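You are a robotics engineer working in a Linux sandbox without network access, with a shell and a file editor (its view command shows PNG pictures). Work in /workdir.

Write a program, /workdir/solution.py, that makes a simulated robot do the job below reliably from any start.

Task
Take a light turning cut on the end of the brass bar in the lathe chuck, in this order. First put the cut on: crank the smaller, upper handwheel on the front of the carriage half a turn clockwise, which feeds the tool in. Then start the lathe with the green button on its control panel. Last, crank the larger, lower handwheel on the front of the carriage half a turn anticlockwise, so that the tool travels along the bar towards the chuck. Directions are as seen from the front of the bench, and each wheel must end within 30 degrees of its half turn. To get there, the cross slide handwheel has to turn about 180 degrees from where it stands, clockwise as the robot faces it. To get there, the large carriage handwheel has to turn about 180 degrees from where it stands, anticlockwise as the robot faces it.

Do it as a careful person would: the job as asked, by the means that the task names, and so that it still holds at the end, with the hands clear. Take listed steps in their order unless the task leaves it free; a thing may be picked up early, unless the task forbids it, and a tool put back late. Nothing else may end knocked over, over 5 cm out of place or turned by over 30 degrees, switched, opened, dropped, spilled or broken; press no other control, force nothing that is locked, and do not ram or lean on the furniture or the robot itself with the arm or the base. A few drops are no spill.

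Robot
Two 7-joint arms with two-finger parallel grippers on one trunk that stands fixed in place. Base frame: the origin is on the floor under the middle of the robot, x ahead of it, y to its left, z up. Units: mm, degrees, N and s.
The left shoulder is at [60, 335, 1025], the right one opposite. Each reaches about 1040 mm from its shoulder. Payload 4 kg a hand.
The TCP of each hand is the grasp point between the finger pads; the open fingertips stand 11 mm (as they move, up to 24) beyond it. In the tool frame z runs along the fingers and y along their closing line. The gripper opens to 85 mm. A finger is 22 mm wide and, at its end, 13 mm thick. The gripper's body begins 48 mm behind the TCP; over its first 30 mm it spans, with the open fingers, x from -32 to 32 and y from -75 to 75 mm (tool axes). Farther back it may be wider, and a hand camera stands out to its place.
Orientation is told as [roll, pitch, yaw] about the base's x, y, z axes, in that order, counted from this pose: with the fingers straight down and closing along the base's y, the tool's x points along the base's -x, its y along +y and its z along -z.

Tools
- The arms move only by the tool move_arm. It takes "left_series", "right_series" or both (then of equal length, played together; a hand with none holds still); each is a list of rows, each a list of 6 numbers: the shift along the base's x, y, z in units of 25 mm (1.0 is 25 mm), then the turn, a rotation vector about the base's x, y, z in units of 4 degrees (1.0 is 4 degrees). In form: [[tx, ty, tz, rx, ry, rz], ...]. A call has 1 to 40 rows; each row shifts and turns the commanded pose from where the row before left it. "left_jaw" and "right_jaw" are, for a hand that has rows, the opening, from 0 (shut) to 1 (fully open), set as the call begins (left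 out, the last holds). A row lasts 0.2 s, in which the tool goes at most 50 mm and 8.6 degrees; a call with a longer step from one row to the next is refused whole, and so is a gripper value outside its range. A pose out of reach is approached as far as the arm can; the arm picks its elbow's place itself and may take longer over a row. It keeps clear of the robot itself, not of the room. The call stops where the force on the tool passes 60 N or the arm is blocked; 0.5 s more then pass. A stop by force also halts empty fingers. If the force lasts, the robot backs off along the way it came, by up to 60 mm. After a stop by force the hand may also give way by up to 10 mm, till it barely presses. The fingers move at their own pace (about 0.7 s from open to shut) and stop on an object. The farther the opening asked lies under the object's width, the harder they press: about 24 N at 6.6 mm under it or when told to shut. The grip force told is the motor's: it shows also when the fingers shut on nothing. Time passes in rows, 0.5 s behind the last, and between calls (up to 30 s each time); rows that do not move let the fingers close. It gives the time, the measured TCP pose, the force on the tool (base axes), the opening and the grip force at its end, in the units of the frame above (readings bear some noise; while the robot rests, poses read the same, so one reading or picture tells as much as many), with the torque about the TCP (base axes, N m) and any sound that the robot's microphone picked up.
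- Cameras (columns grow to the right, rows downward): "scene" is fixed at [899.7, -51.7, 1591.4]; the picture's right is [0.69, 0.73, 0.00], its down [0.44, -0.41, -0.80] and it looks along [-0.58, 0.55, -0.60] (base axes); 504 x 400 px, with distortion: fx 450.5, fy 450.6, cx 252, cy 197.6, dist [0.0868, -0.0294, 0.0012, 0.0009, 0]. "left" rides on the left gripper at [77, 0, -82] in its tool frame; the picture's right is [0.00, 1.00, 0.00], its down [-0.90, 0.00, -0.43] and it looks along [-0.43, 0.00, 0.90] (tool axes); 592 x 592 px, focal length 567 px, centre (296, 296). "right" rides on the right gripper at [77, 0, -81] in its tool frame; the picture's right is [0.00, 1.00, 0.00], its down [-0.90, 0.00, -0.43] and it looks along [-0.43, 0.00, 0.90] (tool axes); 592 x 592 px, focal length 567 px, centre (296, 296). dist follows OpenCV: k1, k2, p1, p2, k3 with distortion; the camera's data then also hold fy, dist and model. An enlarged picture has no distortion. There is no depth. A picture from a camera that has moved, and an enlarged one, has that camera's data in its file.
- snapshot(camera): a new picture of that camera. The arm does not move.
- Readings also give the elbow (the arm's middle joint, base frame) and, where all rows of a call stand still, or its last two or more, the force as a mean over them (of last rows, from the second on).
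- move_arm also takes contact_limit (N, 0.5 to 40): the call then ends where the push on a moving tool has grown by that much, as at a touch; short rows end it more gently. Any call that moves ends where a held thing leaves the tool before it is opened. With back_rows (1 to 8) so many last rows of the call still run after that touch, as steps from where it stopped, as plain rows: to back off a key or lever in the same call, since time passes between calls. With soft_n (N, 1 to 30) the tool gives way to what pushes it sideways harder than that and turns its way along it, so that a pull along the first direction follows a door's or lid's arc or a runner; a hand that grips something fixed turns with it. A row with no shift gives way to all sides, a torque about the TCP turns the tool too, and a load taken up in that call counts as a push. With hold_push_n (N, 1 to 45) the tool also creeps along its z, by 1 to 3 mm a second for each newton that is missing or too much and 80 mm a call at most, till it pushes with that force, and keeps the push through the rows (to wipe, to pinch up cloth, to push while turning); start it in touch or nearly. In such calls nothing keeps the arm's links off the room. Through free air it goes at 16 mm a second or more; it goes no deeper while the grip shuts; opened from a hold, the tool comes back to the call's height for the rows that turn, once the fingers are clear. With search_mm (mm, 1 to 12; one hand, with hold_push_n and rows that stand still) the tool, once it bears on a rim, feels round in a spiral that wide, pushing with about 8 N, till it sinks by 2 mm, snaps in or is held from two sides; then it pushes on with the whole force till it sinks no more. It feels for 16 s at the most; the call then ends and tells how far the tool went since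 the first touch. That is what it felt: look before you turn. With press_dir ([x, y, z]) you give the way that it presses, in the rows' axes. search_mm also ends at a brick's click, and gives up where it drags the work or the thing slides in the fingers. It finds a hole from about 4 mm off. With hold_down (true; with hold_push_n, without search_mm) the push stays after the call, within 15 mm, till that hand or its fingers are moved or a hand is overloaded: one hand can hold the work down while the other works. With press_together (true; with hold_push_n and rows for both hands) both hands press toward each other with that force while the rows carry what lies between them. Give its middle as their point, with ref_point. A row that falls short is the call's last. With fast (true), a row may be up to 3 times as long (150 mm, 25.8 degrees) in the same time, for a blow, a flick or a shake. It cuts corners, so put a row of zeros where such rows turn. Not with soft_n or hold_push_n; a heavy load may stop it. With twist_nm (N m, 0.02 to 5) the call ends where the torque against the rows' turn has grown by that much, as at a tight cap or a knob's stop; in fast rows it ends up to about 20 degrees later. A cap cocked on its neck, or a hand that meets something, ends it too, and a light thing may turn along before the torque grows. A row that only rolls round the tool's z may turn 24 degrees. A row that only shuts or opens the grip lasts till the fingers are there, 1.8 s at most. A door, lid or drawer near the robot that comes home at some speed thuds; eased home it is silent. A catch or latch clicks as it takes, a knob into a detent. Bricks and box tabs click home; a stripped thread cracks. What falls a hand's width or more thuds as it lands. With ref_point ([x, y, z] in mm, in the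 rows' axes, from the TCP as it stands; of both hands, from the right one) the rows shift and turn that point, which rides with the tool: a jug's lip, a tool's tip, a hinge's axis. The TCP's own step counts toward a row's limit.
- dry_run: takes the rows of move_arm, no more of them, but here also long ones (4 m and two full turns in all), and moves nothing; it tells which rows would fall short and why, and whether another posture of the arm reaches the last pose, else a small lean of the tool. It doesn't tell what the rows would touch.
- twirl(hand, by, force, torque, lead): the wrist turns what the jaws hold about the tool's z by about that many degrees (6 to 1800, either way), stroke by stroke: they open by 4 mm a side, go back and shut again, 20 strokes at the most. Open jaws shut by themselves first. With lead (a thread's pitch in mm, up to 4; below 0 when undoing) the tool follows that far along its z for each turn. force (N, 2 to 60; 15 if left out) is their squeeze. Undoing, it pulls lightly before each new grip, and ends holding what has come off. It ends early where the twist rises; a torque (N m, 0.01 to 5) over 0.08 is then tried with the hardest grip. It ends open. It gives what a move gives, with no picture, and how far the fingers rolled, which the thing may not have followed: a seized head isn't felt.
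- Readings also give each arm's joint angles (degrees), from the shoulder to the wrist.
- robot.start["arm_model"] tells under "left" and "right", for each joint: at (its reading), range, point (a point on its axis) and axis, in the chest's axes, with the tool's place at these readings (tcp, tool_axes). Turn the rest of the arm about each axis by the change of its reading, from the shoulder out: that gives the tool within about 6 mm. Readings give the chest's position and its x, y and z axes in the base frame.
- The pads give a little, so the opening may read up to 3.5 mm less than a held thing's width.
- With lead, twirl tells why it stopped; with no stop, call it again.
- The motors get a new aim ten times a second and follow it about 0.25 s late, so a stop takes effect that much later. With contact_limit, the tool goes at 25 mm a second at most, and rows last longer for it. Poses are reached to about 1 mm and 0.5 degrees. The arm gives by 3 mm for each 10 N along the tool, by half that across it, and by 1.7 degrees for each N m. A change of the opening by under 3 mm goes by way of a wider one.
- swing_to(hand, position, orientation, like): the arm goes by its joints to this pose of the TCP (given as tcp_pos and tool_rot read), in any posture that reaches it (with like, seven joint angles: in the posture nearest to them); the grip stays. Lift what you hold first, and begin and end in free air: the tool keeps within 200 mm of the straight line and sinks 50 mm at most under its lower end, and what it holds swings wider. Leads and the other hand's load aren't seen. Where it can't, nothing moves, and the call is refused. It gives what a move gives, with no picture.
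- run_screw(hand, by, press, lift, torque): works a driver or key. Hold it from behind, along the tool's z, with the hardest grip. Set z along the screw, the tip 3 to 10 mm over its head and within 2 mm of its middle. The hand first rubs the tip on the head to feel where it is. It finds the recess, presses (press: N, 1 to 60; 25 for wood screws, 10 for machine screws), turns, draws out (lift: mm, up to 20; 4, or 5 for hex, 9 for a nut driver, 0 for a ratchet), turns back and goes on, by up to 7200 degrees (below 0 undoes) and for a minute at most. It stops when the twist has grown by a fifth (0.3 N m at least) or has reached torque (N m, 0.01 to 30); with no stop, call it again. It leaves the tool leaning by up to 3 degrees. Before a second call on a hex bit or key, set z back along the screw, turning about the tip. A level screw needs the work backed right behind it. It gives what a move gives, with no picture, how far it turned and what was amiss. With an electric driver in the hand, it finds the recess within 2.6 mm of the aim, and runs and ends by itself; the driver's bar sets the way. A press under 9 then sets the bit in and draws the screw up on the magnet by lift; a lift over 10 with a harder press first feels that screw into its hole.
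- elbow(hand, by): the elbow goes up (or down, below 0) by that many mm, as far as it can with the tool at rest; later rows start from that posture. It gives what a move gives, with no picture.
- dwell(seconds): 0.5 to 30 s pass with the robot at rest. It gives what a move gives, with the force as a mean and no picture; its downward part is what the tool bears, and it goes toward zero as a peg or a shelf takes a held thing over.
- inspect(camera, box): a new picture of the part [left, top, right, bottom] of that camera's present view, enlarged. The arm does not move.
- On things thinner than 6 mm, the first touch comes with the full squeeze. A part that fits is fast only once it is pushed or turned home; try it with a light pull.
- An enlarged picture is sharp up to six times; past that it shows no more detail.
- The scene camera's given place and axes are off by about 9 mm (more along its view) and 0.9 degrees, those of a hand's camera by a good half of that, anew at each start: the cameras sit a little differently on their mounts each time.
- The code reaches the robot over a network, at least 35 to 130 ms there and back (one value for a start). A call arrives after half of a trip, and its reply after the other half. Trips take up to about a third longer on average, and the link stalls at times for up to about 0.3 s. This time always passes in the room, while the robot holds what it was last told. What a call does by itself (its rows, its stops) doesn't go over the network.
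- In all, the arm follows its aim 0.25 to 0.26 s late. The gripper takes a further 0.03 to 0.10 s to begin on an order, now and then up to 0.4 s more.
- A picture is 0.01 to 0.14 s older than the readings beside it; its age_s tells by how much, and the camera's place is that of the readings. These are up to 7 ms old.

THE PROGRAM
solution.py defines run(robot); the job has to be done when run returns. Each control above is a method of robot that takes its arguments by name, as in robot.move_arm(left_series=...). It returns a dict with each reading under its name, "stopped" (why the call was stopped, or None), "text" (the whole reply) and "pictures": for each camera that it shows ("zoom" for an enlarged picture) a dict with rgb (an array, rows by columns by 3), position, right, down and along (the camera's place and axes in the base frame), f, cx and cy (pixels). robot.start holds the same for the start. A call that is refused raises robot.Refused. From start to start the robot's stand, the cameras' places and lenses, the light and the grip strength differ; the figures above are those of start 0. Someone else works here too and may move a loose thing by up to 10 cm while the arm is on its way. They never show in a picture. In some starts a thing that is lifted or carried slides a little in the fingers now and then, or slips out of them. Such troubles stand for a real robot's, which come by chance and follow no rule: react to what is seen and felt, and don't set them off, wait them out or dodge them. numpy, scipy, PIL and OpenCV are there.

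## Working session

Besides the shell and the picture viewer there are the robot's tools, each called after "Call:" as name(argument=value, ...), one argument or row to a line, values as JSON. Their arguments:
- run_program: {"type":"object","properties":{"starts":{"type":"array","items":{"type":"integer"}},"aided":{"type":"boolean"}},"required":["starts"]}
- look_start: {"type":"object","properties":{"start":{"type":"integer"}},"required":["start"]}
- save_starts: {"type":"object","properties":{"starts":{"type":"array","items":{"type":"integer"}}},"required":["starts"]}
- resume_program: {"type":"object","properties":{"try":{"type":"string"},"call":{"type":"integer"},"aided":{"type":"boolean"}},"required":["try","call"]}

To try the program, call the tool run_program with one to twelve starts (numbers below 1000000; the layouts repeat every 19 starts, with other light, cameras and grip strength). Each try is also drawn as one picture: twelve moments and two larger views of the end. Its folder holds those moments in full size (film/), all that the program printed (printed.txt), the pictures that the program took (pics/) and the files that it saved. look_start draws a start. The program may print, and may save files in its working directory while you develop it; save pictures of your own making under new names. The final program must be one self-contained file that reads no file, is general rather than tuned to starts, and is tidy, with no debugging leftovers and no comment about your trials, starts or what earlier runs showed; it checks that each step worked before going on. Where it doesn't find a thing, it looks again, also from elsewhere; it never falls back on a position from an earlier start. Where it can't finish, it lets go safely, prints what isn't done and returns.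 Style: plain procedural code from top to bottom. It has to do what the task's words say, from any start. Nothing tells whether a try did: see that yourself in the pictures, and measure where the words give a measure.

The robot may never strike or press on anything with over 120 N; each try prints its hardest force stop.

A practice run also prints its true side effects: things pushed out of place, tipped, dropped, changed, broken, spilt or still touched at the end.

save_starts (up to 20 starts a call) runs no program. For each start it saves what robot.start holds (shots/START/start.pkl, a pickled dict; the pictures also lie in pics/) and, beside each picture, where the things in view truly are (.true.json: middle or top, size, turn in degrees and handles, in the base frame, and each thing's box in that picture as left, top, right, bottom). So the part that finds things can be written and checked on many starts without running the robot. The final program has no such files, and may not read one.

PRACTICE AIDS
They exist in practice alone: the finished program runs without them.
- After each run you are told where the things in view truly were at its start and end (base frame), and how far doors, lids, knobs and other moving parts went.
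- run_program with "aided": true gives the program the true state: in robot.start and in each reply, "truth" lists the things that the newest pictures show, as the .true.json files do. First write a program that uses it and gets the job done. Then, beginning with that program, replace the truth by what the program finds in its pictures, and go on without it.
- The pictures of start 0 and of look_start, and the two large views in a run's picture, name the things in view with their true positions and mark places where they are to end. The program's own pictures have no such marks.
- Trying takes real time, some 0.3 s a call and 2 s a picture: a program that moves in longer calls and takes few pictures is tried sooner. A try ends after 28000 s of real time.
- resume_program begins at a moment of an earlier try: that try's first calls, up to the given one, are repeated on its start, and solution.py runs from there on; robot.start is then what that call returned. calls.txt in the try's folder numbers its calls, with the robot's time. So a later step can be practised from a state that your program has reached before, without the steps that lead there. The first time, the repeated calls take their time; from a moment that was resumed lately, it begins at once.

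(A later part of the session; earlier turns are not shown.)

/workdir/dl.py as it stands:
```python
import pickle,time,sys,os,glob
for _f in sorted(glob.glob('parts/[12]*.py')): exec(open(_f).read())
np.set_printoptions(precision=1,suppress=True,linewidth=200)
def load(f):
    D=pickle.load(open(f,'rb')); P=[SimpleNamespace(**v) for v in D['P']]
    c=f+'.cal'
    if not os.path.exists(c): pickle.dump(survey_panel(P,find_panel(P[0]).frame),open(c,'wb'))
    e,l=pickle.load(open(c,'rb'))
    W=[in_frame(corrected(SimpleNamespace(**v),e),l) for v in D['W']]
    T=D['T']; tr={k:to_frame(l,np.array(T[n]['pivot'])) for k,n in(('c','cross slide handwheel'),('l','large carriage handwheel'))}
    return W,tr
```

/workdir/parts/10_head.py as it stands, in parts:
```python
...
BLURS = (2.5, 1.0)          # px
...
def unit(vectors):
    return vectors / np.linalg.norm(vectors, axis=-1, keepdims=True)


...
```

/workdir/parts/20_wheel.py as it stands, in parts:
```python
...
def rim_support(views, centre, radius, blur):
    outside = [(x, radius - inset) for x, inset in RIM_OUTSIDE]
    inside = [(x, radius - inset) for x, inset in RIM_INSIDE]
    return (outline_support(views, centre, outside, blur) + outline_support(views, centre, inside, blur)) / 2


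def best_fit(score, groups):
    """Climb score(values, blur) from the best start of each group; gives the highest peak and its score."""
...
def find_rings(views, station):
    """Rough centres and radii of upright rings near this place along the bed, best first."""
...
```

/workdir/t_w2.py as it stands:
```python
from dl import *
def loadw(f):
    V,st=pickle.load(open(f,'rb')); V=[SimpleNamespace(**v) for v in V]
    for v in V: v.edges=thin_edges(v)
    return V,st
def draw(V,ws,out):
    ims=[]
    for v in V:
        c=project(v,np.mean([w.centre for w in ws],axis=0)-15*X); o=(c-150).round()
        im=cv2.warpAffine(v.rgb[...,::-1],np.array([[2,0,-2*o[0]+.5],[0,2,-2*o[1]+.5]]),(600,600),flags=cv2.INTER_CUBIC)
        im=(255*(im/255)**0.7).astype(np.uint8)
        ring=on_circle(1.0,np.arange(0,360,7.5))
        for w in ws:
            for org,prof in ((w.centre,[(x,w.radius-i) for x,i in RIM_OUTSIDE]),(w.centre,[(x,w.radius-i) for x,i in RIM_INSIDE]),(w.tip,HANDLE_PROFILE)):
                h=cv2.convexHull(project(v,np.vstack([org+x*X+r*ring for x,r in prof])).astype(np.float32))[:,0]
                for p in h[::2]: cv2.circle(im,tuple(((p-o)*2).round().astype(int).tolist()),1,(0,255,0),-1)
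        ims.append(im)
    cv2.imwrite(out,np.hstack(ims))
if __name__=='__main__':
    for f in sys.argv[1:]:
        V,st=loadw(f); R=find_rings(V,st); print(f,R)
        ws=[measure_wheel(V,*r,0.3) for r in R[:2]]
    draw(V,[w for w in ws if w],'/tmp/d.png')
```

Call:
run_program(
  starts=[0,13,28,32],
)

```text
start 0: the program ran to its end; ended at 284 s after 120 calls; force stops 0; side effects: none; picture: runs/014_start0/film.png
truly, at the start (base frame, mm): cross slide handwheel middle [591.0, 515.0, 998.0], turned to 0.0 degrees (shut 0.0, open 360.0); green start button middle [371.0, 793.0, 932.0], slid to -0.0 (shut 0.0, open 5.0); large carriage handwheel middle [605.0, 550.0, 920.0], turned to 90.0 degrees (shut 0.0, open 360.0); stepped brass bar middle [627.0, 731.0, 1052.0], turned 45.0 degrees; tool post lever middle [638.0, 596.0, 1101.0], turned to 0.0 degrees (shut 0.0, open 90.0); swarf-covered tool holder middle [634.0, 653.0, 1073.0], turned -45.0 degrees; top slide middle [668.0, 600.0, 1038.0], slid to -0.0 (shut -8.0, open 30.0); direction switch middle [429.0, 734.0, 985.0], turned to 45.0 degrees (shut -45.0, open 45.0); feed lever middle [669.0, 490.0, 930.0], turned to 0.0 degrees (shut 0.0, open 50.0); cross slide middle [683.0, 605.0, 1004.0], slid to 0.0 (shut -20.0, open 12.0); chuck jaw middle [610.0, 717.0, 1046.0], slid to 0.0 (shut -1.0, open 9.0); small top slide handwheel middle [746.0, 521.0, 1033.0], turned to 0.0 degrees (shut 0.0, open 360.0); red stop button middle [427.0, 736.0, 932.0], slid to -0.0 (shut 0.0, open 5.0); chuck jaw middle [629.0, 736.0, 1074.0], slid to -0.0 (shut -1.0, open 9.0); lathe chuck middle [599.0, 758.0, 1052.0], turned to -0.0 degrees (shut 0.0, open 360.0); speed dial middle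 [375.0, 788.0, 987.0], turned to 40.0 degrees (shut -120.0, open 120.0)
truly, at the end (base frame, mm): cross slide handwheel middle [581.0, 525.0, 998.0], turned to 178.4 degrees (shut 0.0, open 360.0); green start button middle [371.0, 793.0, 932.0], slid to -0.0 (shut 0.0, open 5.0); large carriage handwheel middle [598.0, 557.0, 916.0], turned to -88.5 degrees (shut 0.0, open 360.0); stepped brass bar middle [627.0, 731.0, 1052.0], turned 45.0 degrees; feed lever middle [662.0, 497.0, 930.0], turned to 0.1 degrees (shut 0.0, open 50.0); small top slide handwheel middle [740.0, 529.0, 1033.0], turned to -0.0 degrees (shut 0.0, open 360.0); tool post lever middle [631.0, 604.0, 1101.0], turned to 0.0 degrees (shut 0.0, open 90.0); top slide middle [661.0, 608.0, 1038.0], slid to 0.0 (shut -8.0, open 30.0); cross slide middle [677.0, 612.0, 1004.0], slid to 1.0 (shut -20.0, open 12.0); swarf-covered tool holder middle [628.0, 661.0, 1073.0], turned -45.0 degrees; lathe carriage middle [703.0, 624.0, 967.0], slid to -4.9 (shut -24.0, open 130.0); tailstock quill middle [839.0, 519.0, 1052.0], slid to 0.0 (shut 0.0, open 36.0); tailstock clamp lever middle [886.0, 398.0, 1043.0], turned to 0.0 degrees (shut 0.0, open 60.0); direction switch middle [429.0, 734.0, 985.0], turned to 45.0 degrees (shut -45.0, open 45.0); red stop button middle [427.0, 736.0, 932.0], slid to -0.0 (shut 0.0, open 5.0); chuck jaw middle [617.0, 724.0, 1032.0], slid to 0.0 (shut -1.0, open 9.0)
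truly, parts that move: cross slide handwheel turns from 0 (shut) to 360 (open) degrees: 0 at the start, 0 to 178.8 on the way, 178.4 at the end; green start button slides from 0 (shut) to 5 (open) mm: -0 at the start, -0 to 4.8 on the way, -0 at the end; large carriage handwheel turns from 0 (shut) to 360 (open) degrees: 90 at the start, -88.5 to 90 on the way, -88.5 at the end; tool post lever turns from 0 (shut) to 90 (open) degrees: 0 at the start, 0 to 0 on the way, 0 at the end; top slide slides from -8 (shut) to 30 (open) mm: -0 at the start, -0 to -0 on the way, 0 at the end; direction switch turns from -45 (shut) to 45 (open) degrees: 45 at the start, 45 to 45 on the way, 45 at the end; feed lever turns from 0 (shut) to 50 (open) degrees: 0 at the start, 0 to 0.1 on the way, 0.1 at the end; cross slide slides from -20 (shut) to 12 (open) mm: 0 at the start, 0 to 1 on the way, 1 at the end
] [ -1. -27.  -6. 134. -93. -63.  -4.]
swing 199 [ -7.  27. -33. 140. -72. -78.  22.] [ -8.  28. -32. 139. -70. -78.  21.]
shut t206 [ -55.  -336.2   18.2] off [-0.3  0.6  1. ] F [-0.3 -2.3  0. ] M [-5.  1. -4.] w 13.1 [  4  54  -4 136 -52 -96  -2]
   lag 2.3 t209 [ -55.  -311.9    8.9] off [-0.3 -1.6  1.7] F [-1.7 -3.4  1.5] M [-4. -4. -9.] w 13.1 [   1   57   -3  139  -48 -100  -13]
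   lag 1.2 t210 [ -54.8 -311.     8.3] off [-0.1 -2.1  2.3] F [-1.9 -3.6  0.7] M [-6.  1. -9.] w 13.1 [   1   57   -3  139  -48 -100  -14]
   lag 0.1 t211 [ -54.7 -310.3    7.4] off [ 0.  -2.1  2. ] F [ 0.6 -2.8  1.4] M [-10.  -3.  -9.] w 12.6 [   1   57   -3  139  -48 -101  -14]
shut t216 [ -54.6 -310.9   10.9] off [-0.1  0.3  0.3] F [0.6 3.2 1.3] M [ 0. -3.  9.] w 13.0 [  5  48  -1 137 -53 -85  16]
   lag 3.1 t220 [ -54.4 -298.5  -10.5] off [ 0.1 -1.4  2.9] F [-0.3  0.3  6.5] M [-15.  -8.   4.] w 13.0 [ -7  55  -7 142 -40 -98 -26]
   lag 0.6 t221 [ -54.4 -298.5  -13. ] off [ 0.2 -1.8  2.9] F [-0.1 -0.   4.6] M [ -8. -11.  -1.] w 13.0 [ -7  55  -7 142 -40 -98 -26]
shut t228 [ -54.4 -300.7   -8.3] off [-0.5 -1.1  0.4] F [-0.4 -2.  -1.1] M [-3.  1.  1.] w 12.6 [  2  42  -2 135 -57 -70  24]
   lag 5.0 t231 [ -54.3 -301.2  -28.3] off [-0.5  2.5  4.4] F [-4.7  2.6  4.5] M [-9. -1.  5.] w 12.6 [-14  47 -10 143 -32 -83 -19]
   lag 0.0 t232 [ -54.3 -303.4  -32.8] off [-0.5  2.3  3.3] F [-2.6  2.8  3.4] M [-6. -5.  3.] w 12.6 [-13  48 -10 143 -32 -84 -20]
shut t238 [ -53.5 -305.4  -29.4] off [-0.2  0.3  0.1] F [-1.   2.7  0.1] M [-3.  6.  0.] w 12.5 [ -6  39  -7 136 -49 -64  11]
   lag 5.1 t241 [ -53.3 -321.1  -43.1] off [-0.1  5.3 -3.6] F [-0.6  8.2  0.2] M [-5.  6. 11.] w 12.9 [ -7  42  -8 135 -46 -65   4]
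   lag 1.3 t243 [ -53.5 -324.9  -43.3] off [-0.2  5.6 -3.6] F [ 1.2  6.9 -0.7] M [-4.  8. 11.] w 12.3 [ -6  42  -8 135 -47 -65   4]
   lag -0.2 t244 [ -53.5 -326.5  -42.7] off [-0.2  5.  -2.9] F [0.6 6.6 0.3] M [-11.   6.   8.] w 12.9 [ -6  42  -8 135 -47 -65   4]
swing 255 [   6.   -3.    0.  130. -112.  -36.  -40.] [   1.   -3.   -4.  129. -112.  -35.  -39.]
swing 260 [  32.   26.    0.  118. -105.  -78.    0.] [  32.   26.    0.  119. -105.  -78.    0.]
swing 265 [ 36.  44.   0. 125. -92. -87.  52.] [ 36.  44.   2. 126. -91. -86.  51.]
[0.64, 0.6]
wheel [ -36.2 -340.6   65.6] 29.8 tip [-39.1  24.2  -0.4] angle -179.0 scores 0.72 0.75
wheel [  -2.3 -327.1  -14.5] 39.8 tip [-44.6   1.  -33.9] angle -91.7 scores 0.63 0.73
The lower wheel has turned 179 degrees.
The cut is taken.

start 13: the program ran to its end; ended at 313 s after 141 calls; force stops 0; side effects: none; picture: runs/014_start13/film.png
truly, at the start (base frame, mm): cross slide handwheel middle [832.0, -104.0, 998.0], turned to 0.0 degrees (shut 0.0, open 360.0); green start button middle [874.0, 248.0, 932.0], slid to -0.0 (shut 0.0, open 5.0); large carriage handwheel middle [866.0, -89.0, 920.0], turned to 90.0 degrees (shut 0.0, open 360.0); stepped brass bar middle [1010.0, 23.0, 1052.0], turned 0.0 degrees
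truly, at the end (base frame, mm): cross slide handwheel middle [832.0, -91.0, 998.0], turned to 183.2 degrees (shut 0.0, open 360.0); green start button middle [874.0, 248.0, 932.0], slid to -0.0 (shut 0.0, open 5.0); large carriage handwheel middle [866.0, -79.0, 916.0], turned to -89.6 degrees (shut 0.0, open 360.0); stepped brass bar middle [1010.0, 23.0, 1052.0], turned 0.0 degrees; tool post lever middle [924.0, -70.0, 1101.0], turned to 0.0 degrees (shut 0.0, open 90.0); feed lever middle [869.0, -167.0, 930.0], turned to 0.1 degrees (shut 0.0, open 50.0); top slide middle [948.0, -88.0, 1038.0], slid to 0.0 (shut -8.0, open 30.0); small top slide handwheel middle [947.0, -200.0, 1033.0], turned to -0.0 degrees (shut 0.0, open 360.0); swarf-covered tool holder middle [961.0, -27.0, 1073.0], turned -90.0 degrees; cross slide middle [961.0, -96.0, 1004.0], slid to 1.0 (shut -20.0, open 12.0); chuck jaw middle [990.0, 25.0, 1062.0], slid to 0.0 (shut -1.0, open 9.0); lathe carriage middle [989.0, -106.0, 967.0], slid to -5.0 (shut -24.0, open 130.0); direction switch middle [872.0, 165.0, 985.0], turned to 45.0 degrees (shut -45.0, open 45.0); chuck jaw middle [1011.0, 25.0, 1029.0], slid to 0.0 (shut -1.0, open 9.0); tailstock quill middle [1010.0, -276.0, 1052.0], slid to 0.0 (shut 0.0, open 36.0); lathe chuck middle [1010.0, 62.0, 1052.0], turned to 491716.9 degrees (shut 0.0, open 360.0)
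truly, parts that move: cross slide handwheel turns from 0 (shut) to 360 (open) degrees: 0 at the start, -0.1 to 183.7 on the way, 183.2 at the end; green start button slides from 0 (shut) to 5 (open) mm: -0 at the start, -0 to 4.8 on the way, -0 at the end; large carriage handwheel turns from 0 (shut) to 360 (open) degrees: 90 at the start, -89.6 to 90.6 on the way, -89.6 at the end; speed dial turns from -120 (shut) to 120 (open) degrees: 40 at the start, 40 to 40 on the way, 40 at the end; direction switch turns from -45 (shut) to 45 (open) degrees: 45 at the start, 45 to 45 on the way, 45 at the end; red stop button slides from 0 (shut) to 5 (open) mm: -0 at the start, -0 to -0 on the way, -0 at the end; red isolator switch turns from 0 (shut) to 90 (open) degrees: 90 at the start, 90 to 90 on the way, 90 at the end; belt door turns from 0 (shut) to 88 (open) degrees: 0 at the start, 0 to 0 on the way, 0 at the end
.5   -8. ] off [-0.6  0.   5.3] F [-1.3  2.4  4.8] M [ -9. -15.  -5.] w 12.2 [ 32  64 -14  77 -43 -58  16]
   lag 4.3 t210 [ -54.7 -297.2   -8.9] off [-0.7 -0.4  8.6] F [-1.1  1.2  7.8] M [-22.  -9.   8.] w 12.2 [ 32  65 -14  77 -43 -58  16]
   lag 1.6 t211 [ -54.8 -297.4  -11.7] off [-0.8 -1.2  9.1] F [-1.3  2.1  7.5] M [-15. -15.   9.] w 12.9 [ 32  65 -14  77 -43 -58  15]
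   lag -0.0 t212 [ -54.6 -297.1  -13.3] off [-0.6 -1.2  8.8] F [-0.6 -0.2  7.4] M [-13. -16.   5.] w 12.9 [ 32  65 -14  77 -43 -58  15]
shut t219 [ -53.9 -300.5   -7.1] off [-0.6 -0.5  1.5] F [ 1.1 -0.1  2.8] M [ -3.  -0. -20.] w 12.7 [ 38  63  -9  65 -74 -51  77]
   lag 5.1 t222 [ -53.7 -301.3  -28.4] off [-0.4  2.8  4.2] F [-2.3  3.4  4.6] M [-12.  -6.  12.] w 12.7 [ 29  62 -16  77 -48 -45  23]
   lag 2.4 t224 [ -53.6 -302.8  -30.6] off [-0.3  3.4  5.5] F [-3.4  4.8  5.7] M [-17. -10.  10.] w 12.2 [ 29  62 -16  77 -48 -45  23]
   lag 0.8 t224 [ -54.  -303.9  -31.9] off [-0.7  3.3  5.9] F [-3.3  4.8  6.4] M [-17.  -6.  13.] w 13.0 [ 29  62 -16  76 -48 -45  23]
shut t230 [ -53.8 -307.3  -29.1] off [-1.1 -1.1  0.3] F [-0.7 -0.1  0.8] M [  3.   5. -14.] w 12.7 [ 36  61  -7  66 -79 -41  66]
   lag 7.1 t233 [ -53.6 -319.9  -39.1] off [-0.8  7.1  0.3] F [-6.3  8.8  0.9] M [-6. -0. 19.] w 12.7 [ 36  62  -8  66 -77 -39  58]
   lag 2.1 t234 [ -53.4 -324.8  -40.7] off [-0.7  7.8 -1. ] F [-5.3  8.4  0.7] M [-12.   2.  19.] w 12.7 [ 36  63  -8  65 -78 -39  59]
   lag 1.0 t235 [ -53.6 -325.9  -41. ] off [-0.9  8.4 -1.2] F [-5.4  8.5 -0.8] M [-14.   3.  21.] w 12.7 [ 36  63  -8  65 -78 -39  59]
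swing 246 [ 48.  41.  -0.  87. -83. -44. -21.] [ 48.  40.  -0.  88. -82. -44. -22.]
swing 252 [ 53.  46.  -0.  86. -74. -55.  47.] [ 54.  46.   2.  87. -73. -54.  46.]
swing 256 [ 59.  64.   0.  63. -80. -72.  93.] [ 59.  64.   0.  65. -79. -71.  92.]
[0.66, 0.63]
wheel [ -35.5 -340.6   65.5] 29.9 tip [-39.1  24.    1.7] angle 175.9 scores 0.64 0.61
wheel [  -1.2 -329.8  -16.2] 37.5 tip [-44.7   2.8 -32.4] angle -94.9 scores 0.44 0.76
swing 276 [ 35.  43.  -0. 104. -13. -44.  90.] [ 35.  42.   1. 105. -12. -44.  89.]
swing 281 [ 29.  33.   0. 113.   6. -43.  34.] [ 27.  33.  -1. 113.   7. -44.  35.]
swing 288 [46. 42. -0. 52. 30. 54. 70.] [46. 41.  1. 53. 29. 53. 70.]
[0.66, 0.64]
wheel [ -35.4 -340.5   65.4] 29.8 tip [-39.2  23.9   1.8] angle 175.8 scores 0.61 0.60
wheel [  -1.7 -327.3  -14.5] 39.9 tip [-44.2   0.3 -34. ] angle -90.6 scores 0.55 0.74
The lower wheel has turned 180 degrees.
The cut is taken.

start 28: the program ran to its end; ended at 320 s after 135 calls; force stops 0; side effects: none; picture: runs/014_start28/film.png
truly, at the start (base frame, mm): cross slide handwheel middle [832.0, -104.0, 998.0], turned to 0.0 degrees (shut 0.0, open 360.0); green start button middle [874.0, 248.0, 932.0], slid to -0.0 (shut 0.0, open 5.0); large carriage handwheel middle [866.0, -89.0, 920.0], turned to 90.0 degrees (shut 0.0, open 360.0); stepped brass bar middle [1010.0, 23.0, 1052.0], turned 0.0 degrees
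truly, at the end (base frame, mm): cross slide handwheel middle [832.0, -90.0, 998.0], turned to 175.0 degrees (shut 0.0, open 360.0); green start button middle [874.0, 248.0, 932.0], slid to -0.0 (shut 0.0, open 5.0); large carriage handwheel middle [866.0, -79.0, 916.0], turned to -91.8 degrees (shut 0.0, open 360.0); stepped brass bar middle [1010.0, 23.0, 1052.0], turned 180.0 degrees; tool post lever middle [924.0, -70.0, 1101.0], turned to 0.0 degrees (shut 0.0, open 90.0); feed lever middle [869.0, -166.0, 930.0], turned to 0.1 degrees (shut 0.0, open 50.0); top slide middle [947.0, -88.0, 1038.0], slid to -0.0 (shut -8.0, open 30.0); small top slide handwheel middle [947.0, -199.0, 1033.0], turned to 0.0 degrees (shut 0.0, open 360.0); swarf-covered tool holder middle [961.0, -27.0, 1073.0], turned -90.0 degrees; cross slide middle [961.0, -96.0, 1004.0], slid to 1.0 (shut -20.0, open 12.0); chuck jaw middle [996.0, 25.0, 1070.0], slid to 0.0 (shut -1.0, open 9.0); lathe carriage middle [989.0, -106.0, 967.0], slid to -5.1 (shut -24.0, open 130.0); direction switch middle [872.0, 165.0, 985.0], turned to 45.0 degrees (shut -45.0, open 45.0); chuck jaw middle [1002.0, 25.0, 1031.0], slid to 0.0 (shut -1.0, open 9.0); tailstock quill middle [1010.0, -276.0, 1052.0], slid to 0.0 (shut 0.0, open 36.0); red stop button middle [873.0, 168.0, 932.0], slid to -0.0 (shut 0.0, open 5.0)
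truly, parts that move: cross slide handwheel turns from 0 (shut) to 360 (open) degrees: 0 at the start, -0.1 to 175.6 on the way, 175 at the end; green start button slides from 0 (shut) to 5 (open) mm: -0 at the start, -0 to 4.3 on the way, -0 at the end; large carriage handwheel turns from 0 (shut) to 360 (open) degrees: 90 at the start, -91.9 to 90.3 on the way, -91.8 at the end; speed dial turns from -120 (shut) to 120 (open) degrees: 40 at the start, 40 to 40 on the way, 40 at the end; direction switch turns from -45 (shut) to 45 (open) degrees: 45 at the start, 45 to 45 on the way, 45 at the end; red stop button slides from 0 (shut) to 5 (open) mm: -0 at the start, -0 to -0 on the way, -0 at the end; red isolator switch turns from 0 (shut) to 90 (open) degrees: 90 at the start, 90 to 90 on the way, 90 at the end; belt door turns from 0 (shut) to 88 (open) degrees: 0 at the start, 0 to 0 on the way, 0 at the end
hut t210 [ -54.3 -310.7   12.4] off [-0.   0.9  2.1] F [1.1 1.8 2.2] M [-0. -3. -4.] w 12.5 [ 40  64  -6  69 -60 -56  62]
   lag 5.7 t212 [ -54.2 -297.1   -7.8] off [0.1 0.6 5.9] F [-0.1  2.4  6. ] M [-10. -14.   5.] w 12.5 [ 32  65 -14  77 -43 -58  17]
   lag 2.5 t214 [ -54.3 -297.   -11.1] off [-0.  -0.2  7.1] F [-1.2  0.8  7.2] M [-12. -11.   3.] w 12.8 [ 32  65 -14  77 -43 -59  16]
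   lag -0.6 t215 [ -54.2 -296.9  -14.2] off [ 0.1 -0.4  6. ] F [1.6 1.4 5.2] M [-12. -10.   4.] w 12.8 [ 32  65 -14  77 -43 -59  16]
shut t222 [ -54.6 -300.5   -8.4] off [-1.  -0.4  0.6] F [ 0.9 -0.5 -0.2] M [  4.  -0. -12.] w 12.5 [ 38  63  -9  65 -75 -51  77]
   lag 4.6 t225 [ -54.5 -301.6  -29.1] off [-0.9  2.7  3.8] F [-2.2  2.3  2.7] M [-9. -7.  9.] w 12.5 [ 29  62 -16  77 -49 -45  23]
   lag 2.2 t226 [ -54.8 -303.1  -31. ] off [-1.2  3.1  5.1] F [-4.   3.1  4.1] M [-9. -4.  8.] w 12.6 [ 29  62 -16  77 -49 -46  23]
   lag 1.0 t227 [ -54.8 -303.9  -32. ] off [-1.2  3.2  5.6] F [-4.7  4.5  5.2] M [-10.  -5.  10.] w 12.5 [ 29  62 -17  76 -48 -46  23]
shut t233 [ -53.6 -307.3  -28.8] off [-0.6 -1.   0.9] F [ 0.7 -1.1  0.4] M [ 1. -1. -8.] w 12.9 [ 36  61  -7  66 -80 -41  66]
   lag 7.2 t236 [ -53.2 -319.8  -38.9] off [-0.2  7.2  0.7] F [-4.3  6.6  1.2] M [-8.  2. 11.] w 12.9 [ 36  62  -8  66 -77 -39  58]
   lag 2.5 t238 [ -53.3 -324.5  -40.5] off [-0.3  8.3 -0.6] F [-4.5  7.4  0.6] M [-7.  1. 18.] w 12.9 [ 37  63  -8  65 -78 -40  59]
   lag -0.3 t239 [ -53.5 -327.2  -41.1] off [-0.5  7.5 -1.1] F [-5.8  8.4  0.8] M [-11.   4.  16.] w 12.9 [ 37  63  -8  64 -78 -40  60]
swing 250 [ 48.  41.  -0.  87. -84. -44. -21.] [ 48.  40.  -0.  88. -83. -44. -21.]
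swing 256 [ 53.  46.   0.  86. -74. -55.  47.] [ 54.  46.   2.  87. -74. -54.  46.]
swing 260 [ 59.  64.   0.  63. -80. -72.  93.] [ 60.  64.   1.  64. -80. -71.  92.]
[0.65, 0.62]
wheel [ -35.8 -340.4   65.3] 29.9 tip [-39.   24.1  -1.8] angle -175.8 scores 0.65 0.70
wheel [  -1.8 -329.7  -16.5] 37.6 tip [-44.7   1.2 -32.2] angle -92.1 scores 0.45 0.75
swing 281 [ 35.  43.   0. 104. -13. -44.  90.] [ 35.  42.   1. 105. -12. -44.  89.]
swing 286 [ 29.  33.  -0. 113.   6. -43.  34.] [ 28.  33.  -0. 114.   8. -44.  34.]
swing 293 [46. 42. -0. 52. 30. 54. 70.] [45. 41. -1. 53. 30. 54. 70.]
[0.66, 0.63]
wheel [ -35.8 -340.2   65.1] 29.9 tip [-39.   24.   -1.7] angle -175.9 scores 0.60 0.66
wheel [  -2.3 -327.   -14.7] 39.9 tip [-44.4  -1.1 -33.9] angle -88.2 scores 0.54 0.66
The lower wheel has turned 182 degrees.
The cut is taken.

start 32: the program ran to its end; ended at 272 s after 131 calls; force stops 0; side effects: none; picture: runs/014_start32/film.png
truly, at the start (base frame, mm): cross slide handwheel middle [832.0, -104.0, 998.0], turned to 0.0 degrees (shut 0.0, open 360.0); green start button middle [874.0, 248.0, 932.0], slid to -0.0 (shut 0.0, open 5.0); large carriage handwheel middle [866.0, -89.0, 920.0], turned to 90.0 degrees (shut 0.0, open 360.0); stepped brass bar middle [1010.0, 23.0, 1052.0], turned 0.0 degrees
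truly, at the end (base frame, mm): cross slide handwheel middle [832.0, -90.0, 998.0], turned to 176.9 degrees (shut 0.0, open 360.0); green start button middle [874.0, 248.0, 932.0], slid to -0.0 (shut 0.0, open 5.0); large carriage handwheel middle [866.0, -79.0, 916.0], turned to -93.7 degrees (shut 0.0, open 360.0); stepped brass bar middle [1010.0, 23.0, 1052.0], turned 0.0 degrees; feed lever middle [869.0, -166.0, 930.0], turned to 0.1 degrees (shut 0.0, open 50.0); small top slide handwheel middle [947.0, -199.0, 1033.0], turned to -0.0 degrees (shut 0.0, open 360.0); tool post lever middle [924.0, -70.0, 1101.0], turned to 0.0 degrees (shut 0.0, open 90.0); top slide middle [947.0, -88.0, 1038.0], slid to 0.0 (shut -8.0, open 30.0); cross slide middle [961.0, -96.0, 1004.0], slid to 1.0 (shut -20.0, open 12.0); swarf-covered tool holder middle [961.0, -27.0, 1073.0], turned -90.0 degrees; lathe carriage middle [989.0, -106.0, 967.0], slid to -5.2 (shut -24.0, open 130.0); tailstock quill middle [1010.0, -276.0, 1052.0], slid to 0.0 (shut 0.0, open 36.0); tailstock clamp lever middle [958.0, -395.0, 1043.0], turned to 0.0 degrees (shut 0.0, open 60.0); direction switch middle [872.0, 165.0, 985.0], turned to 45.0 degrees (shut -45.0, open 45.0); chuck jaw middle [988.0, 25.0, 1049.0], slid to 0.0 (shut -1.0, open 9.0); red stop button middle [873.0, 168.0, 932.0], slid to -0.0 (shut 0.0, open 5.0)
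truly, parts that move: cross slide handwheel turns from 0 (shut) to 360 (open) degrees: 0 at the start, 0 to 177.3 on the way, 176.9 at the end; green start button slides from 0 (shut) to 5 (open) mm: -0 at the start, -0 to 4.7 on the way, -0 at the end; large carriage handwheel turns from 0 (shut) to 360 (open) degrees: 90 at the start, -93.7 to 90 on the way, -93.7 at the end; speed dial turns from -120 (shut) to 120 (open) degrees: 40 at the start, 40 to 40 on the way, 40 at the end; direction switch turns from -45 (shut) to 45 (open) degrees: 45 at the start, 45 to 45 on the way, 45 at the end; red stop button slides from 0 (shut) to 5 (open) mm: -0 at the start, -0 to -0 on the way, -0 at the end; red isolator switch turns from 0 (shut) to 90 (open) degrees: 90 at the start, 90 to 90 on the way, 90 at the end; belt door turns from 0 (shut) to 88 (open) degrees: 0 at the start, 0 to 0 on the way, 0 at the end
 72 -46 -63  30]
   lag 1.3 t198 [ -56.1 -310.7    8.5] off [-1.1 -4.7  4.8] F [ 0.  -4.4  2.5] M [-12.  -4. -10.] w 12.9 [ 37  67  -8  73 -46 -63  29]
   lag -0.7 t199 [ -56.1 -309.3    7. ] off [-1.1 -4.1  4. ] F [ 0.7 -4.3  3. ] M [-12.  -4.  -5.] w 12.9 [ 37  67  -8  73 -46 -63  29]
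shut t205 [ -55.1 -309.7   11.4] off [-0.3  1.3  0.8] F [-0.3  3.5  1.3] M [4. 2. 5.] w 12.9 [ 40  64  -5  70 -60 -55  62]
   lag 5.4 t208 [ -55.  -297.4   -7.9] off [-0.3 -0.2  5.5] F [-3.4  2.3  4.6] M [-12.  -7.   5.] w 12.1 [ 32  64 -14  77 -44 -57  16]
   lag 3.3 t209 [ -55.  -297.1  -10. ] off [-0.3 -0.7  7.7] F [-0.1  0.7  6.2] M [-11.  -8.   1.] w 12.8 [ 32  65 -14  77 -43 -58  16]
   lag -0.0 t210 [ -54.8 -297.   -13.4] off [-0.1 -1.   6.9] F [-1.2 -0.1  6. ] M [-14. -11.   4.] w 12.8 [ 32  65 -14  77 -43 -58  16]
shut t216 [ -55.2 -299.8   -8.3] off [-1.2 -0.1  0.3] F [ 0.9 -2.1  0.2] M [ 4. -6. -4.] w 13.0 [ 38  63  -8  65 -75 -50  77]
   lag 5.6 t219 [ -55.1 -300.4  -28. ] off [-1.1  3.5  4.4] F [-4.   1.2  3.3] M [-7. -3.  9.] w 13.0 [ 28  62 -16  77 -49 -45  24]
   lag 1.3 t220 [ -55.3 -303.   -31.5] off [-1.3  3.3  4.8] F [-7.1  3.   4.2] M [-12.  -5.  10.] w 12.5 [ 29  62 -16  76 -49 -45  24]
   lag 0.9 t221 [ -55.2 -303.2  -31.9] off [-1.2  3.6  5.3] F [-6.2  1.9  4.4] M [-8. -1. 10.] w 12.5 [ 29  62 -16  76 -49 -45  24]
shut t226 [ -53.7 -305.9  -29.5] off [-0.2  0.  -0.2] F [-0.7  0.7 -0.2] M [-1.  3. -4.] w 12.7 [ 37  61  -7  66 -80 -40  66]
   lag 7.6 t230 [ -53.5 -319.   -40.2] off [ 0.   7.7 -1.1] F [-1.5  7.4 -0.7] M [-5.  1.  9.] w 12.3 [ 37  63  -7  65 -78 -39  58]
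   lag 2.9 t231 [ -53.4 -323.7  -42.1] off [ 0.1  9.1 -2.8] F [-1.5  6.9 -0.8] M [-11.   2.  13.] w 12.3 [ 37  63  -8  64 -79 -39  59]
   lag 1.2 t232 [ -53.5 -325.3  -42.6] off [ 0.   9.7 -3.2] F [-0.1  7.9  0.2] M [-11.   3.  12.] w 12.7 [ 37  63  -8  64 -79 -40  60]
   lag -1.4 t233 [ -53.4 -327.9  -43. ] off [ 0.1  8.1 -3.6] F [-0.8  6.6 -0.8] M [-7.  1. 14.] w 12.7 [ 37  64  -8  64 -79 -39  60]
swing 244 [ 48.  41.  -0.  87. -83. -44. -21.] [ 47.  40.  -1.  88. -81. -44. -23.]
swing 250 [ 53.  46.   0.  86. -74. -54.  47.] [ 53.  45.   1.  87. -74. -54.  47.]
swing 254 [ 59.  64.   0.  63. -80. -72.  93.] [ 59.  64.   0.  64. -80. -71.  92.]
[0.65, 0.6]
wheel [ -36.6 -339.2   65.4] 29.5 tip [-38.6  23.6  -1.2] angle -177.2 scores 0.65 0.71
wheel [  -2.8 -326.7  -14.1] 39.4 tip [-44.2  -2.4 -33.1] angle -85.9 scores 0.60 0.76
The lower wheel has turned 184 degrees.
The cut is taken.
```

```bash
cd /workdir; for r in runs/014_*; do echo $r; grep -E "REFUSED|UNREACH|LOST|touch|panel|before|pressed|via|^The|Stopped" $r/printed.txt | cut -c1-170; done; head -8 runs/014_start13/printed.txt; ls runs/014_start13 runs/014_start28
```

```text
runs/014_start0
panel [ 5.2 -3.7  2.   0.1  0.   0.8] 686 553 0.7 proud 8.0
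  via 46 [-54. -24.  -8. 135.  55. -14.  82.] [-56. -24.  -9. 135.  55. -15.  81.]
  via 92 [ 20.   8.   0. 115. -16.   5.  49.] [ 17.   8.  -2. 115. -12.   5.  45.]
The upper wheel has turned 179 degrees.
  via 176 [  34.  -34.   41.  129. -115.  -54.   15.] [  31.  -32.   40.  129. -116.  -51.   16.]
before 3 t182 [-33.9   2.3  11. ] off [-0.   2.3 -0.3] F [-0.1 -0.6  0.5] M [-1. -1. -2.] w 0.1 [  78  -22  138  124 -120   -2  -37]
pressed True t186 [-19.4  -0.5  10.2] off [0. 0. 0.] F [-3.4 -0.4  1.2] M [-5.  1. -8.] w 0.1 [  81  -24  138  122 -120   -3  -38]
The lathe is running.
  via 196 [  0. -27.  -5. 134. -93. -64.  -4.] [ -1. -27.  -6. 134. -93. -63.  -4.]
The lower wheel has turned 179 degrees.
The cut is taken.
runs/014_start13
panel [ 1.5  2.8 -2.6  0.2 -0.5  0.6] 1500 1307 0.5 proud 7.9
  via 56 [ 28.  26.  -0. 106.  -3. -46.  46.] [ 29.  26.   1. 106.  -3. -46.  45.]
The upper wheel has turned 185 degrees.
  via 169 [ 36.  19.   0.  99. -50. -53.  52.] [ 36.  19.   1.  99. -50. -52.  52.]
before 0 t174 [-35.9   0.1  -0.3] off [ 0.5  0.1 -0.4] F [ 0.2 -0.3 -0.6] M [ 3.  4. -2.] w 0.0 [  9  47   0  96 -17 -29  11]
pressed True t178 [-21.    0.1   0.6] off [0. 0. 0.] F [-4.  -0.5  1.4] M [ 2. -2. -1.] w 0.0 [  9  48   1  93 -18 -26  12]
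The lathe is running.
  via 188 [ 29.  30. -10. 105. -47. -68.  33.] [ 31.  30.  -7. 105. -47. -67.  32.]
The lower wheel has turned 180 degrees.
The cut is taken.
runs/014_start28
panel [-1.4 -1.5  9.3  0.2  0.1  0.4] 1137 962 0.4 proud 7.9
  via 84 [ 64.  40.  26.  79.  64.  35. -65.] [ 64.  40.  26.  80.  65.  34. -65.]
  via 139 [ 67.  39.  39.  96.  -2. -20. -63.] [ 66.  39.  39.  96.  -3. -20. -62.]
The upper wheel has turned 176 degrees.
  via 171 [ 36.  18.   0. 100. -50. -53.  52.] [ 36.  18.   1. 100. -50. -52.  52.]
before 0 t176 [-36.6   1.1  -0.1] off [-0.2  1.1 -0.3] F [ 0.5  0.1 -0.2] M [ 1. -2.  0.] w 0.0 [  9  47  -1  96 -19 -29  13]
pressed True t180 [-20.4   0.1  -0. ] off [0. 0. 0.] F [-2.8  0.3  0.8] M [ 1. -3.  2.] w 0.0 [  9  48   0  93 -19 -27  14]
The lathe is running.
  via 191 [ 29.  30. -10. 105. -47. -68.  33.] [ 31.  30.  -7. 105. -48. -67.  32.]
The lower wheel has turned 182 degrees.
The cut is taken.
runs/014_start32
panel [-4.4 -2.3 15.3  0.7 -0.1 -0.5] 938 763 0.5 proud 8.1
  via 82 [ 64.  40.  27.  79.  64.  34. -65.] [ 64.  40.  27.  79.  64.  34. -64.]
  via 136 [ 67.  39.  40.  97.  -2. -21. -63.] [ 66.  39.  39.  97.  -3. -20. -61.]
The upper wheel has turned 178 degrees.
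  via 167 [ 36.  19.   0.  99. -50. -53.  52.] [ 37.  18.   2.  99. -51. -52.  52.]
before 0 t172 [-36.5  -0.4  -0.3] off [-0.1 -0.4 -0.4] F [ 0.3 -0.5  0. ] M [ 3. -1. -3.] w 0.0 [  9  47   0  96 -18 -29  12]
pressed True t176 [-21.6   0.   -0.2] off [0. 0. 0.] F [-4.3  0.1  0.6] M [2. 2. 2.] w 0.0 [  9  48   0  93 -18 -27  12]
The lathe is running.
  via 186 [ 29.  30.  -9. 105. -47. -68.  33.] [ 30.  30.  -8. 105. -47. -67.  32.]
The lower wheel has turned 184 degrees.
The cut is taken.
swing 4 [  5. -17.  23. 105. -36.  50. 126.] [  7. -18.  26. 106. -35.  50. 126.]
swing 13 [  1.  19.   0. 131.  22. -51.  27.] [ -1.  19.  -1. 131.  24. -52.  27.]
swing 17 [-12.  51.  -0. 118.  37. -87.  -7.] [-14.  51.  -2. 118.  39. -85.  -6.]
swing 22 [  1.  23.   0. 108.  44. -25.   0.] [ -0.  23.  -1. 108.  46. -25.  -1.]
swing 26 [26. 27. -0. 91. 65. 28. 42.] [26. 27. -0. 92. 64. 28. 43.]
swing 31 [ 25.  30.  29. 101.  70. -23.  55.] [ 23.  28.  26. 102.  70. -22.  56.]
panel [ 1.5  2.8 -2.6  0.2 -0.5  0.6] 1500 1307 0.5 proud 7.9
swing 41 [ 61.  29.  30. 108.  -2. -21.  65.] [ 61.  28.  30. 110.  -1. -21.  65.]
runs/014_start13:
calls.txt
display227.png
film
film.png
pics
printed.txt
solution.py
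w151.pkl
w257.pkl
w288.pkl
w64.pkl

runs/014_start28:
calls.txt
display667.png
film
film.png
pics
printed.txt
solution.py
w153.pkl
w261.pkl
w294.pkl
w67.pkl
```

View /workdir/runs/014_start0/film.png

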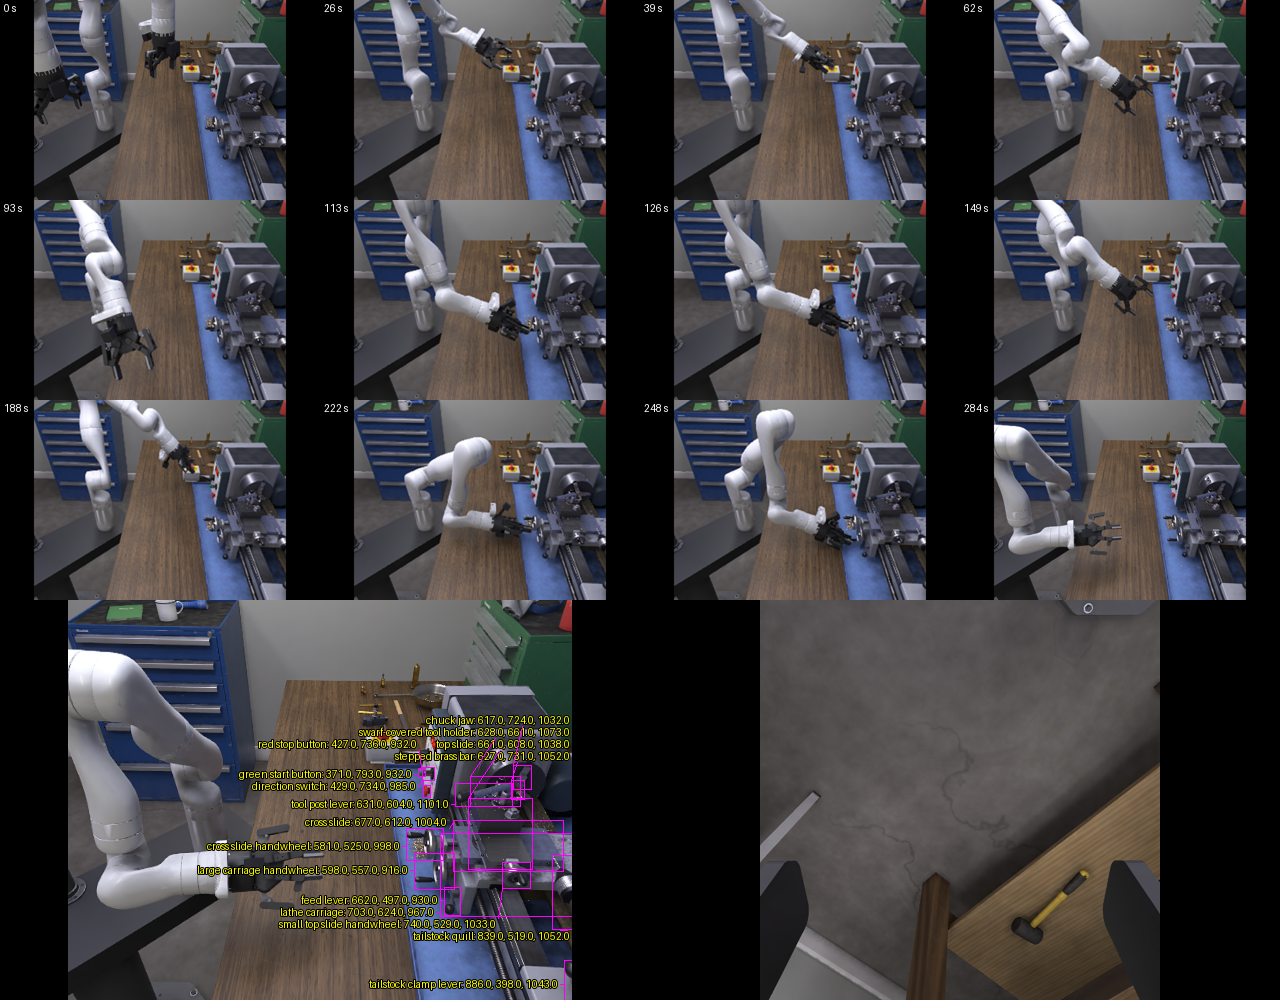

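```bash
cd /workdir && grep -E "swing|via|before|pressed|^The" runs/014_start0/printed.txt | cut -c1-130; cat > t_w4.py <<'E'
from t_w2 import *
np.set_printoptions(precision=1)
for f in sys.argv[1:]:
    V,st=loadw(f)
    centre,radius=sorted(find_rings(V,st)[:2],key=lambda r:r[0][2])[0]
    sight = np.mean([unit(centre - view.place) for view in V], axis=0)
    print(f,centre,radius)
    score=lambda trial, blur: rim_support(V, trial[:3], trial[3], blur)
    for wider in (-1.5, 0, 1.5, 3, 4.5):
        g=[np.append(centre + deeper * sight + left * Y + up * Z, radius + wider) for deeper, left, up in product((-8, -4, 0, 4, 8), (-2, 0, 2), (-6, -4, -2, 0, 2, 4, 6))]
        s=max(g,key=lambda s:score(s,2.5)); s2=max(g,key=lambda s:score(s,1.0))
        r,v=best_fit(score,[[s]])
        B=BLURS; globals()['BLURS']=B
        import dl; dl.BLURS=(1.0,)
        r2,v2=best_fit(score,[[s]]); r3,v3=best_fit(score,[[s2]]); dl.BLURS=B
        print('  ',s,'%.3f'%score(s,2.5),r,'%.2f'%v,'| fine only',r2,'%.2f'%v2,'| fine start',s2,r3,'%.2f'%v3)
E
python t_w4.py runs/014_start13/w257.pkl runs/014_start28/w261.pkl
```

```text
swing 10 [ -86.  -21.  -16.  107.  -22.   62. -151.] [ -84.  -20.  -14.  106.  -21.   62. -151.]
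swing 15 [-91.   4.  -0. 113. -51.  59. -82.] [-88.   4.   3. 112. -51.  60. -82.]
swing 26 [-99.   2.  -0. 136.  94. -63. -11.] [-90.   3.   9. 136.  94. -64. -11.]
swing 33 [ -1. -18.  26. 139.  81.  24.  37.] [ -3. -19.  27. 140.  82.  22.  36.]
swing 39 [-87.   2.   0. 136.  92. -46.  75.] [-79.   2.   7. 135.  93. -46.  74.]
  via 46 [-54. -24.  -8. 135.  55. -14.  82.] [-56. -24.  -9. 135.  55. -15.  81.]
swing 49 [-29. -20. -23. 134.  18.  18.  89.] [-27. -19. -20. 133.  20.  18.  89.]
swing 54 [  9.  -8.   0. 131.  64.  40. 143.] [  6.  -8.  -1. 131.  64.  38. 144.]
swing 62 [  6.  -3.   0. 130.  68.  36. 140.] [  4.  -3.   0. 129.  68.  35. 141.]
swing 68 [-17.  -5.   0. 115.  -3.  33. 117.] [-11.  -5.   7. 115.  -2.  32. 118.]
swing 73 [18. 23.  0. 91. 45. 73. 73.] [18. 23.  1. 91. 45. 72. 73.]
  via 92 [ 20.   8.   0. 115. -16.   5.  49.] [ 17.   8.  -2. 115. -12.   5.  45.]
swing 97 [ 21.  23.   0. 134. -76. -62.  24.] [ 22.  23.   3. 134. -74. -61.  23.]
swing 147 [   6.   -3.    0.  130. -112.  -36.  -40.] [  13.   -3.    8.  130. -111.  -36.  -40.]
swing 152 [  32.   26.    0.  118. -105.  -78.    0.] [  33.   26.    2.  119. -105.  -77.    1.]
swing 156 [ 36.  44.   0. 125. -92. -87.  52.] [ 37.  44.   3. 126. -91. -85.  52.]
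The upper wheel has turned 179 degrees.
  via 176 [  34.  -34.   41.  129. -115.  -54.   15.] [  31.  -32.   40.  129. -116.  -51.   16.]
swing 179 [  31.  -22.   79.  125. -139.  -23.  -23.] [  30.  -25.   79.  126. -136.  -23.  -24.]
before 3 t182 [-33.9   2.3  11. ] off [-0.   2.3 -0.3] F [-0.1 -0.6  0.5] M [-1. -1. -2.] w 0.1 [  78  -22  138  124 -120   -2  -3
pressed True t186 [-19.4  -0.5  10.2] off [0. 0. 0.] F [-3.4 -0.4  1.2] M [-5.  1. -8.] w 0.1 [  81  -24  138  122 -120   -3  -38]
swing 192 [   8.  -20.   22.  128. -114.  -53.  -32.] [   7.  -20.   23.  129. -113.  -51.  -31.]
The lathe is running.
  via 196 [  0. -27.  -5. 134. -93. -64.  -4.] [ -1. -27.  -6. 134. -93. -63.  -4.]
swing 199 [ -7.  27. -33. 140. -72. -78.  22.] [ -8.  28. -32. 139. -70. -78.  21.]
swing 255 [   6.   -3.    0.  130. -112.  -36.  -40.] [   1.   -3.   -4.  129. -112.  -35.  -39.]
swing 260 [  32.   26.    0.  118. -105.  -78.    0.] [  32.   26.    0.  119. -105.  -78.    0.]
swing 265 [ 36.  44.   0. 125. -92. -87.  52.] [ 36.  44.   2. 126. -91. -86.  51.]
The lower wheel has turned 179 degrees.
The cut is taken.
[0.66, 0.63]
runs/014_start13/w257.pkl [   0. -327.  -20.] 33.0
   [  -6.2 -327.5  -15.6   31.5] 0.604 [  -9.2 -327.6  -10.5   35.7] 0.38 | fine only [  -4.7 -327.   -16.2   32.3] 0.35 | fine start [  -6.2 -327.5  -15.6   31.5] [  -4.7 -327.   -16.2   32.3] 0.35
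   [  -6.2 -327.5  -15.6   33. ] 0.679 [  -9.2 -327.6  -10.5   35.8] 0.38 | fine only [  -5.4 -327.1  -15.4   32.2] 0.35 | fine start [  -6.2 -327.5  -13.6   33. ] [  -2.9 -327.3  -15.1   34.5] 0.42
   [  -6.2 -327.5  -11.6   34.5] 0.743 [  -9.2 -327.6  -10.5   35.7] 0.38 | fine only [  -1.4 -327.   -15.3   35.5] 0.40 | fine start [  -3.1 -327.2  -15.8   34.5] [  -2.9 -327.3  -15.    34.5] 0.42
   [  -3.1 -329.2  -15.8   36. ] 0.754 [  -1.3 -329.8  -16.1   37.5] 0.44 | fine only [  -1.1 -329.7  -16.2   37.6] 0.44 | fine start [   0. -327.  -16.   36.] [  -1.2 -327.2  -15.6   35.5] 0.40
   [   0.  -329.   -18.    37.5] 0.802 [  -1.2 -329.8  -16.2   37.5] 0.44 | fine only [  -1.1 -329.8  -16.2   37.6] 0.44 | fine start [   0.  -329.   -18.    37.5] [  -1.1 -329.8  -16.2   37.6] 0.44
[0.65, 0.62]
runs/014_start28/w261.pkl [   0. -328.  -20.] 33.0
   [  -6.1 -326.4  -17.5   31.5] 0.608 [  -1.8 -329.5  -16.5   37.7] 0.45 | fine only [  -5.7 -325.4  -17.    30.7] 0.27 | fine start [  -6.1 -326.4  -15.5   31.5] [  -6.  -327.1  -15.3   32.1] 0.33
   [  -6.1 -328.4  -15.5   33. ] 0.670 [  -9.7 -327.7  -11.    35.4] 0.39 | fine only [  -5.9 -326.9  -15.4   32.2] 0.33 | fine start [   3.1 -327.8  -16.2   33. ] [   0.7 -327.4  -14.8   32.6] 0.34
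   [  -6.1 -328.4  -13.5   34.5] 0.749 [  -9.7 -327.8  -11.    35.4] 0.39 | fine only [  -2.9 -327.5  -15.1   34.9] 0.40 | fine start [  -3.1 -326.2  -15.8   34.5] [  -2.9 -327.5  -15.1   34.9] 0.40
   [  -6.1 -326.4  -13.5   36. ] 0.777 [  -9.7 -327.7  -11.    35.4] 0.39 | fine only [  -7.1 -327.2  -12.9   36.7] 0.39 | fine start [  -3.1 -326.2  -17.8   36. ] [  -2.9 -327.1  -17.2   37.2] 0.38
   [  -3.1 -330.2  -15.8   37.5] 0.812 [  -1.8 -329.7  -16.5   37.6] 0.45 | fine only [  -2.  -329.7  -16.3   37.6] 0.45 | fine start [  -3.1 -330.2  -15.8   37.5] [  -2.  -329.7  -16.3   37.6] 0.45
```

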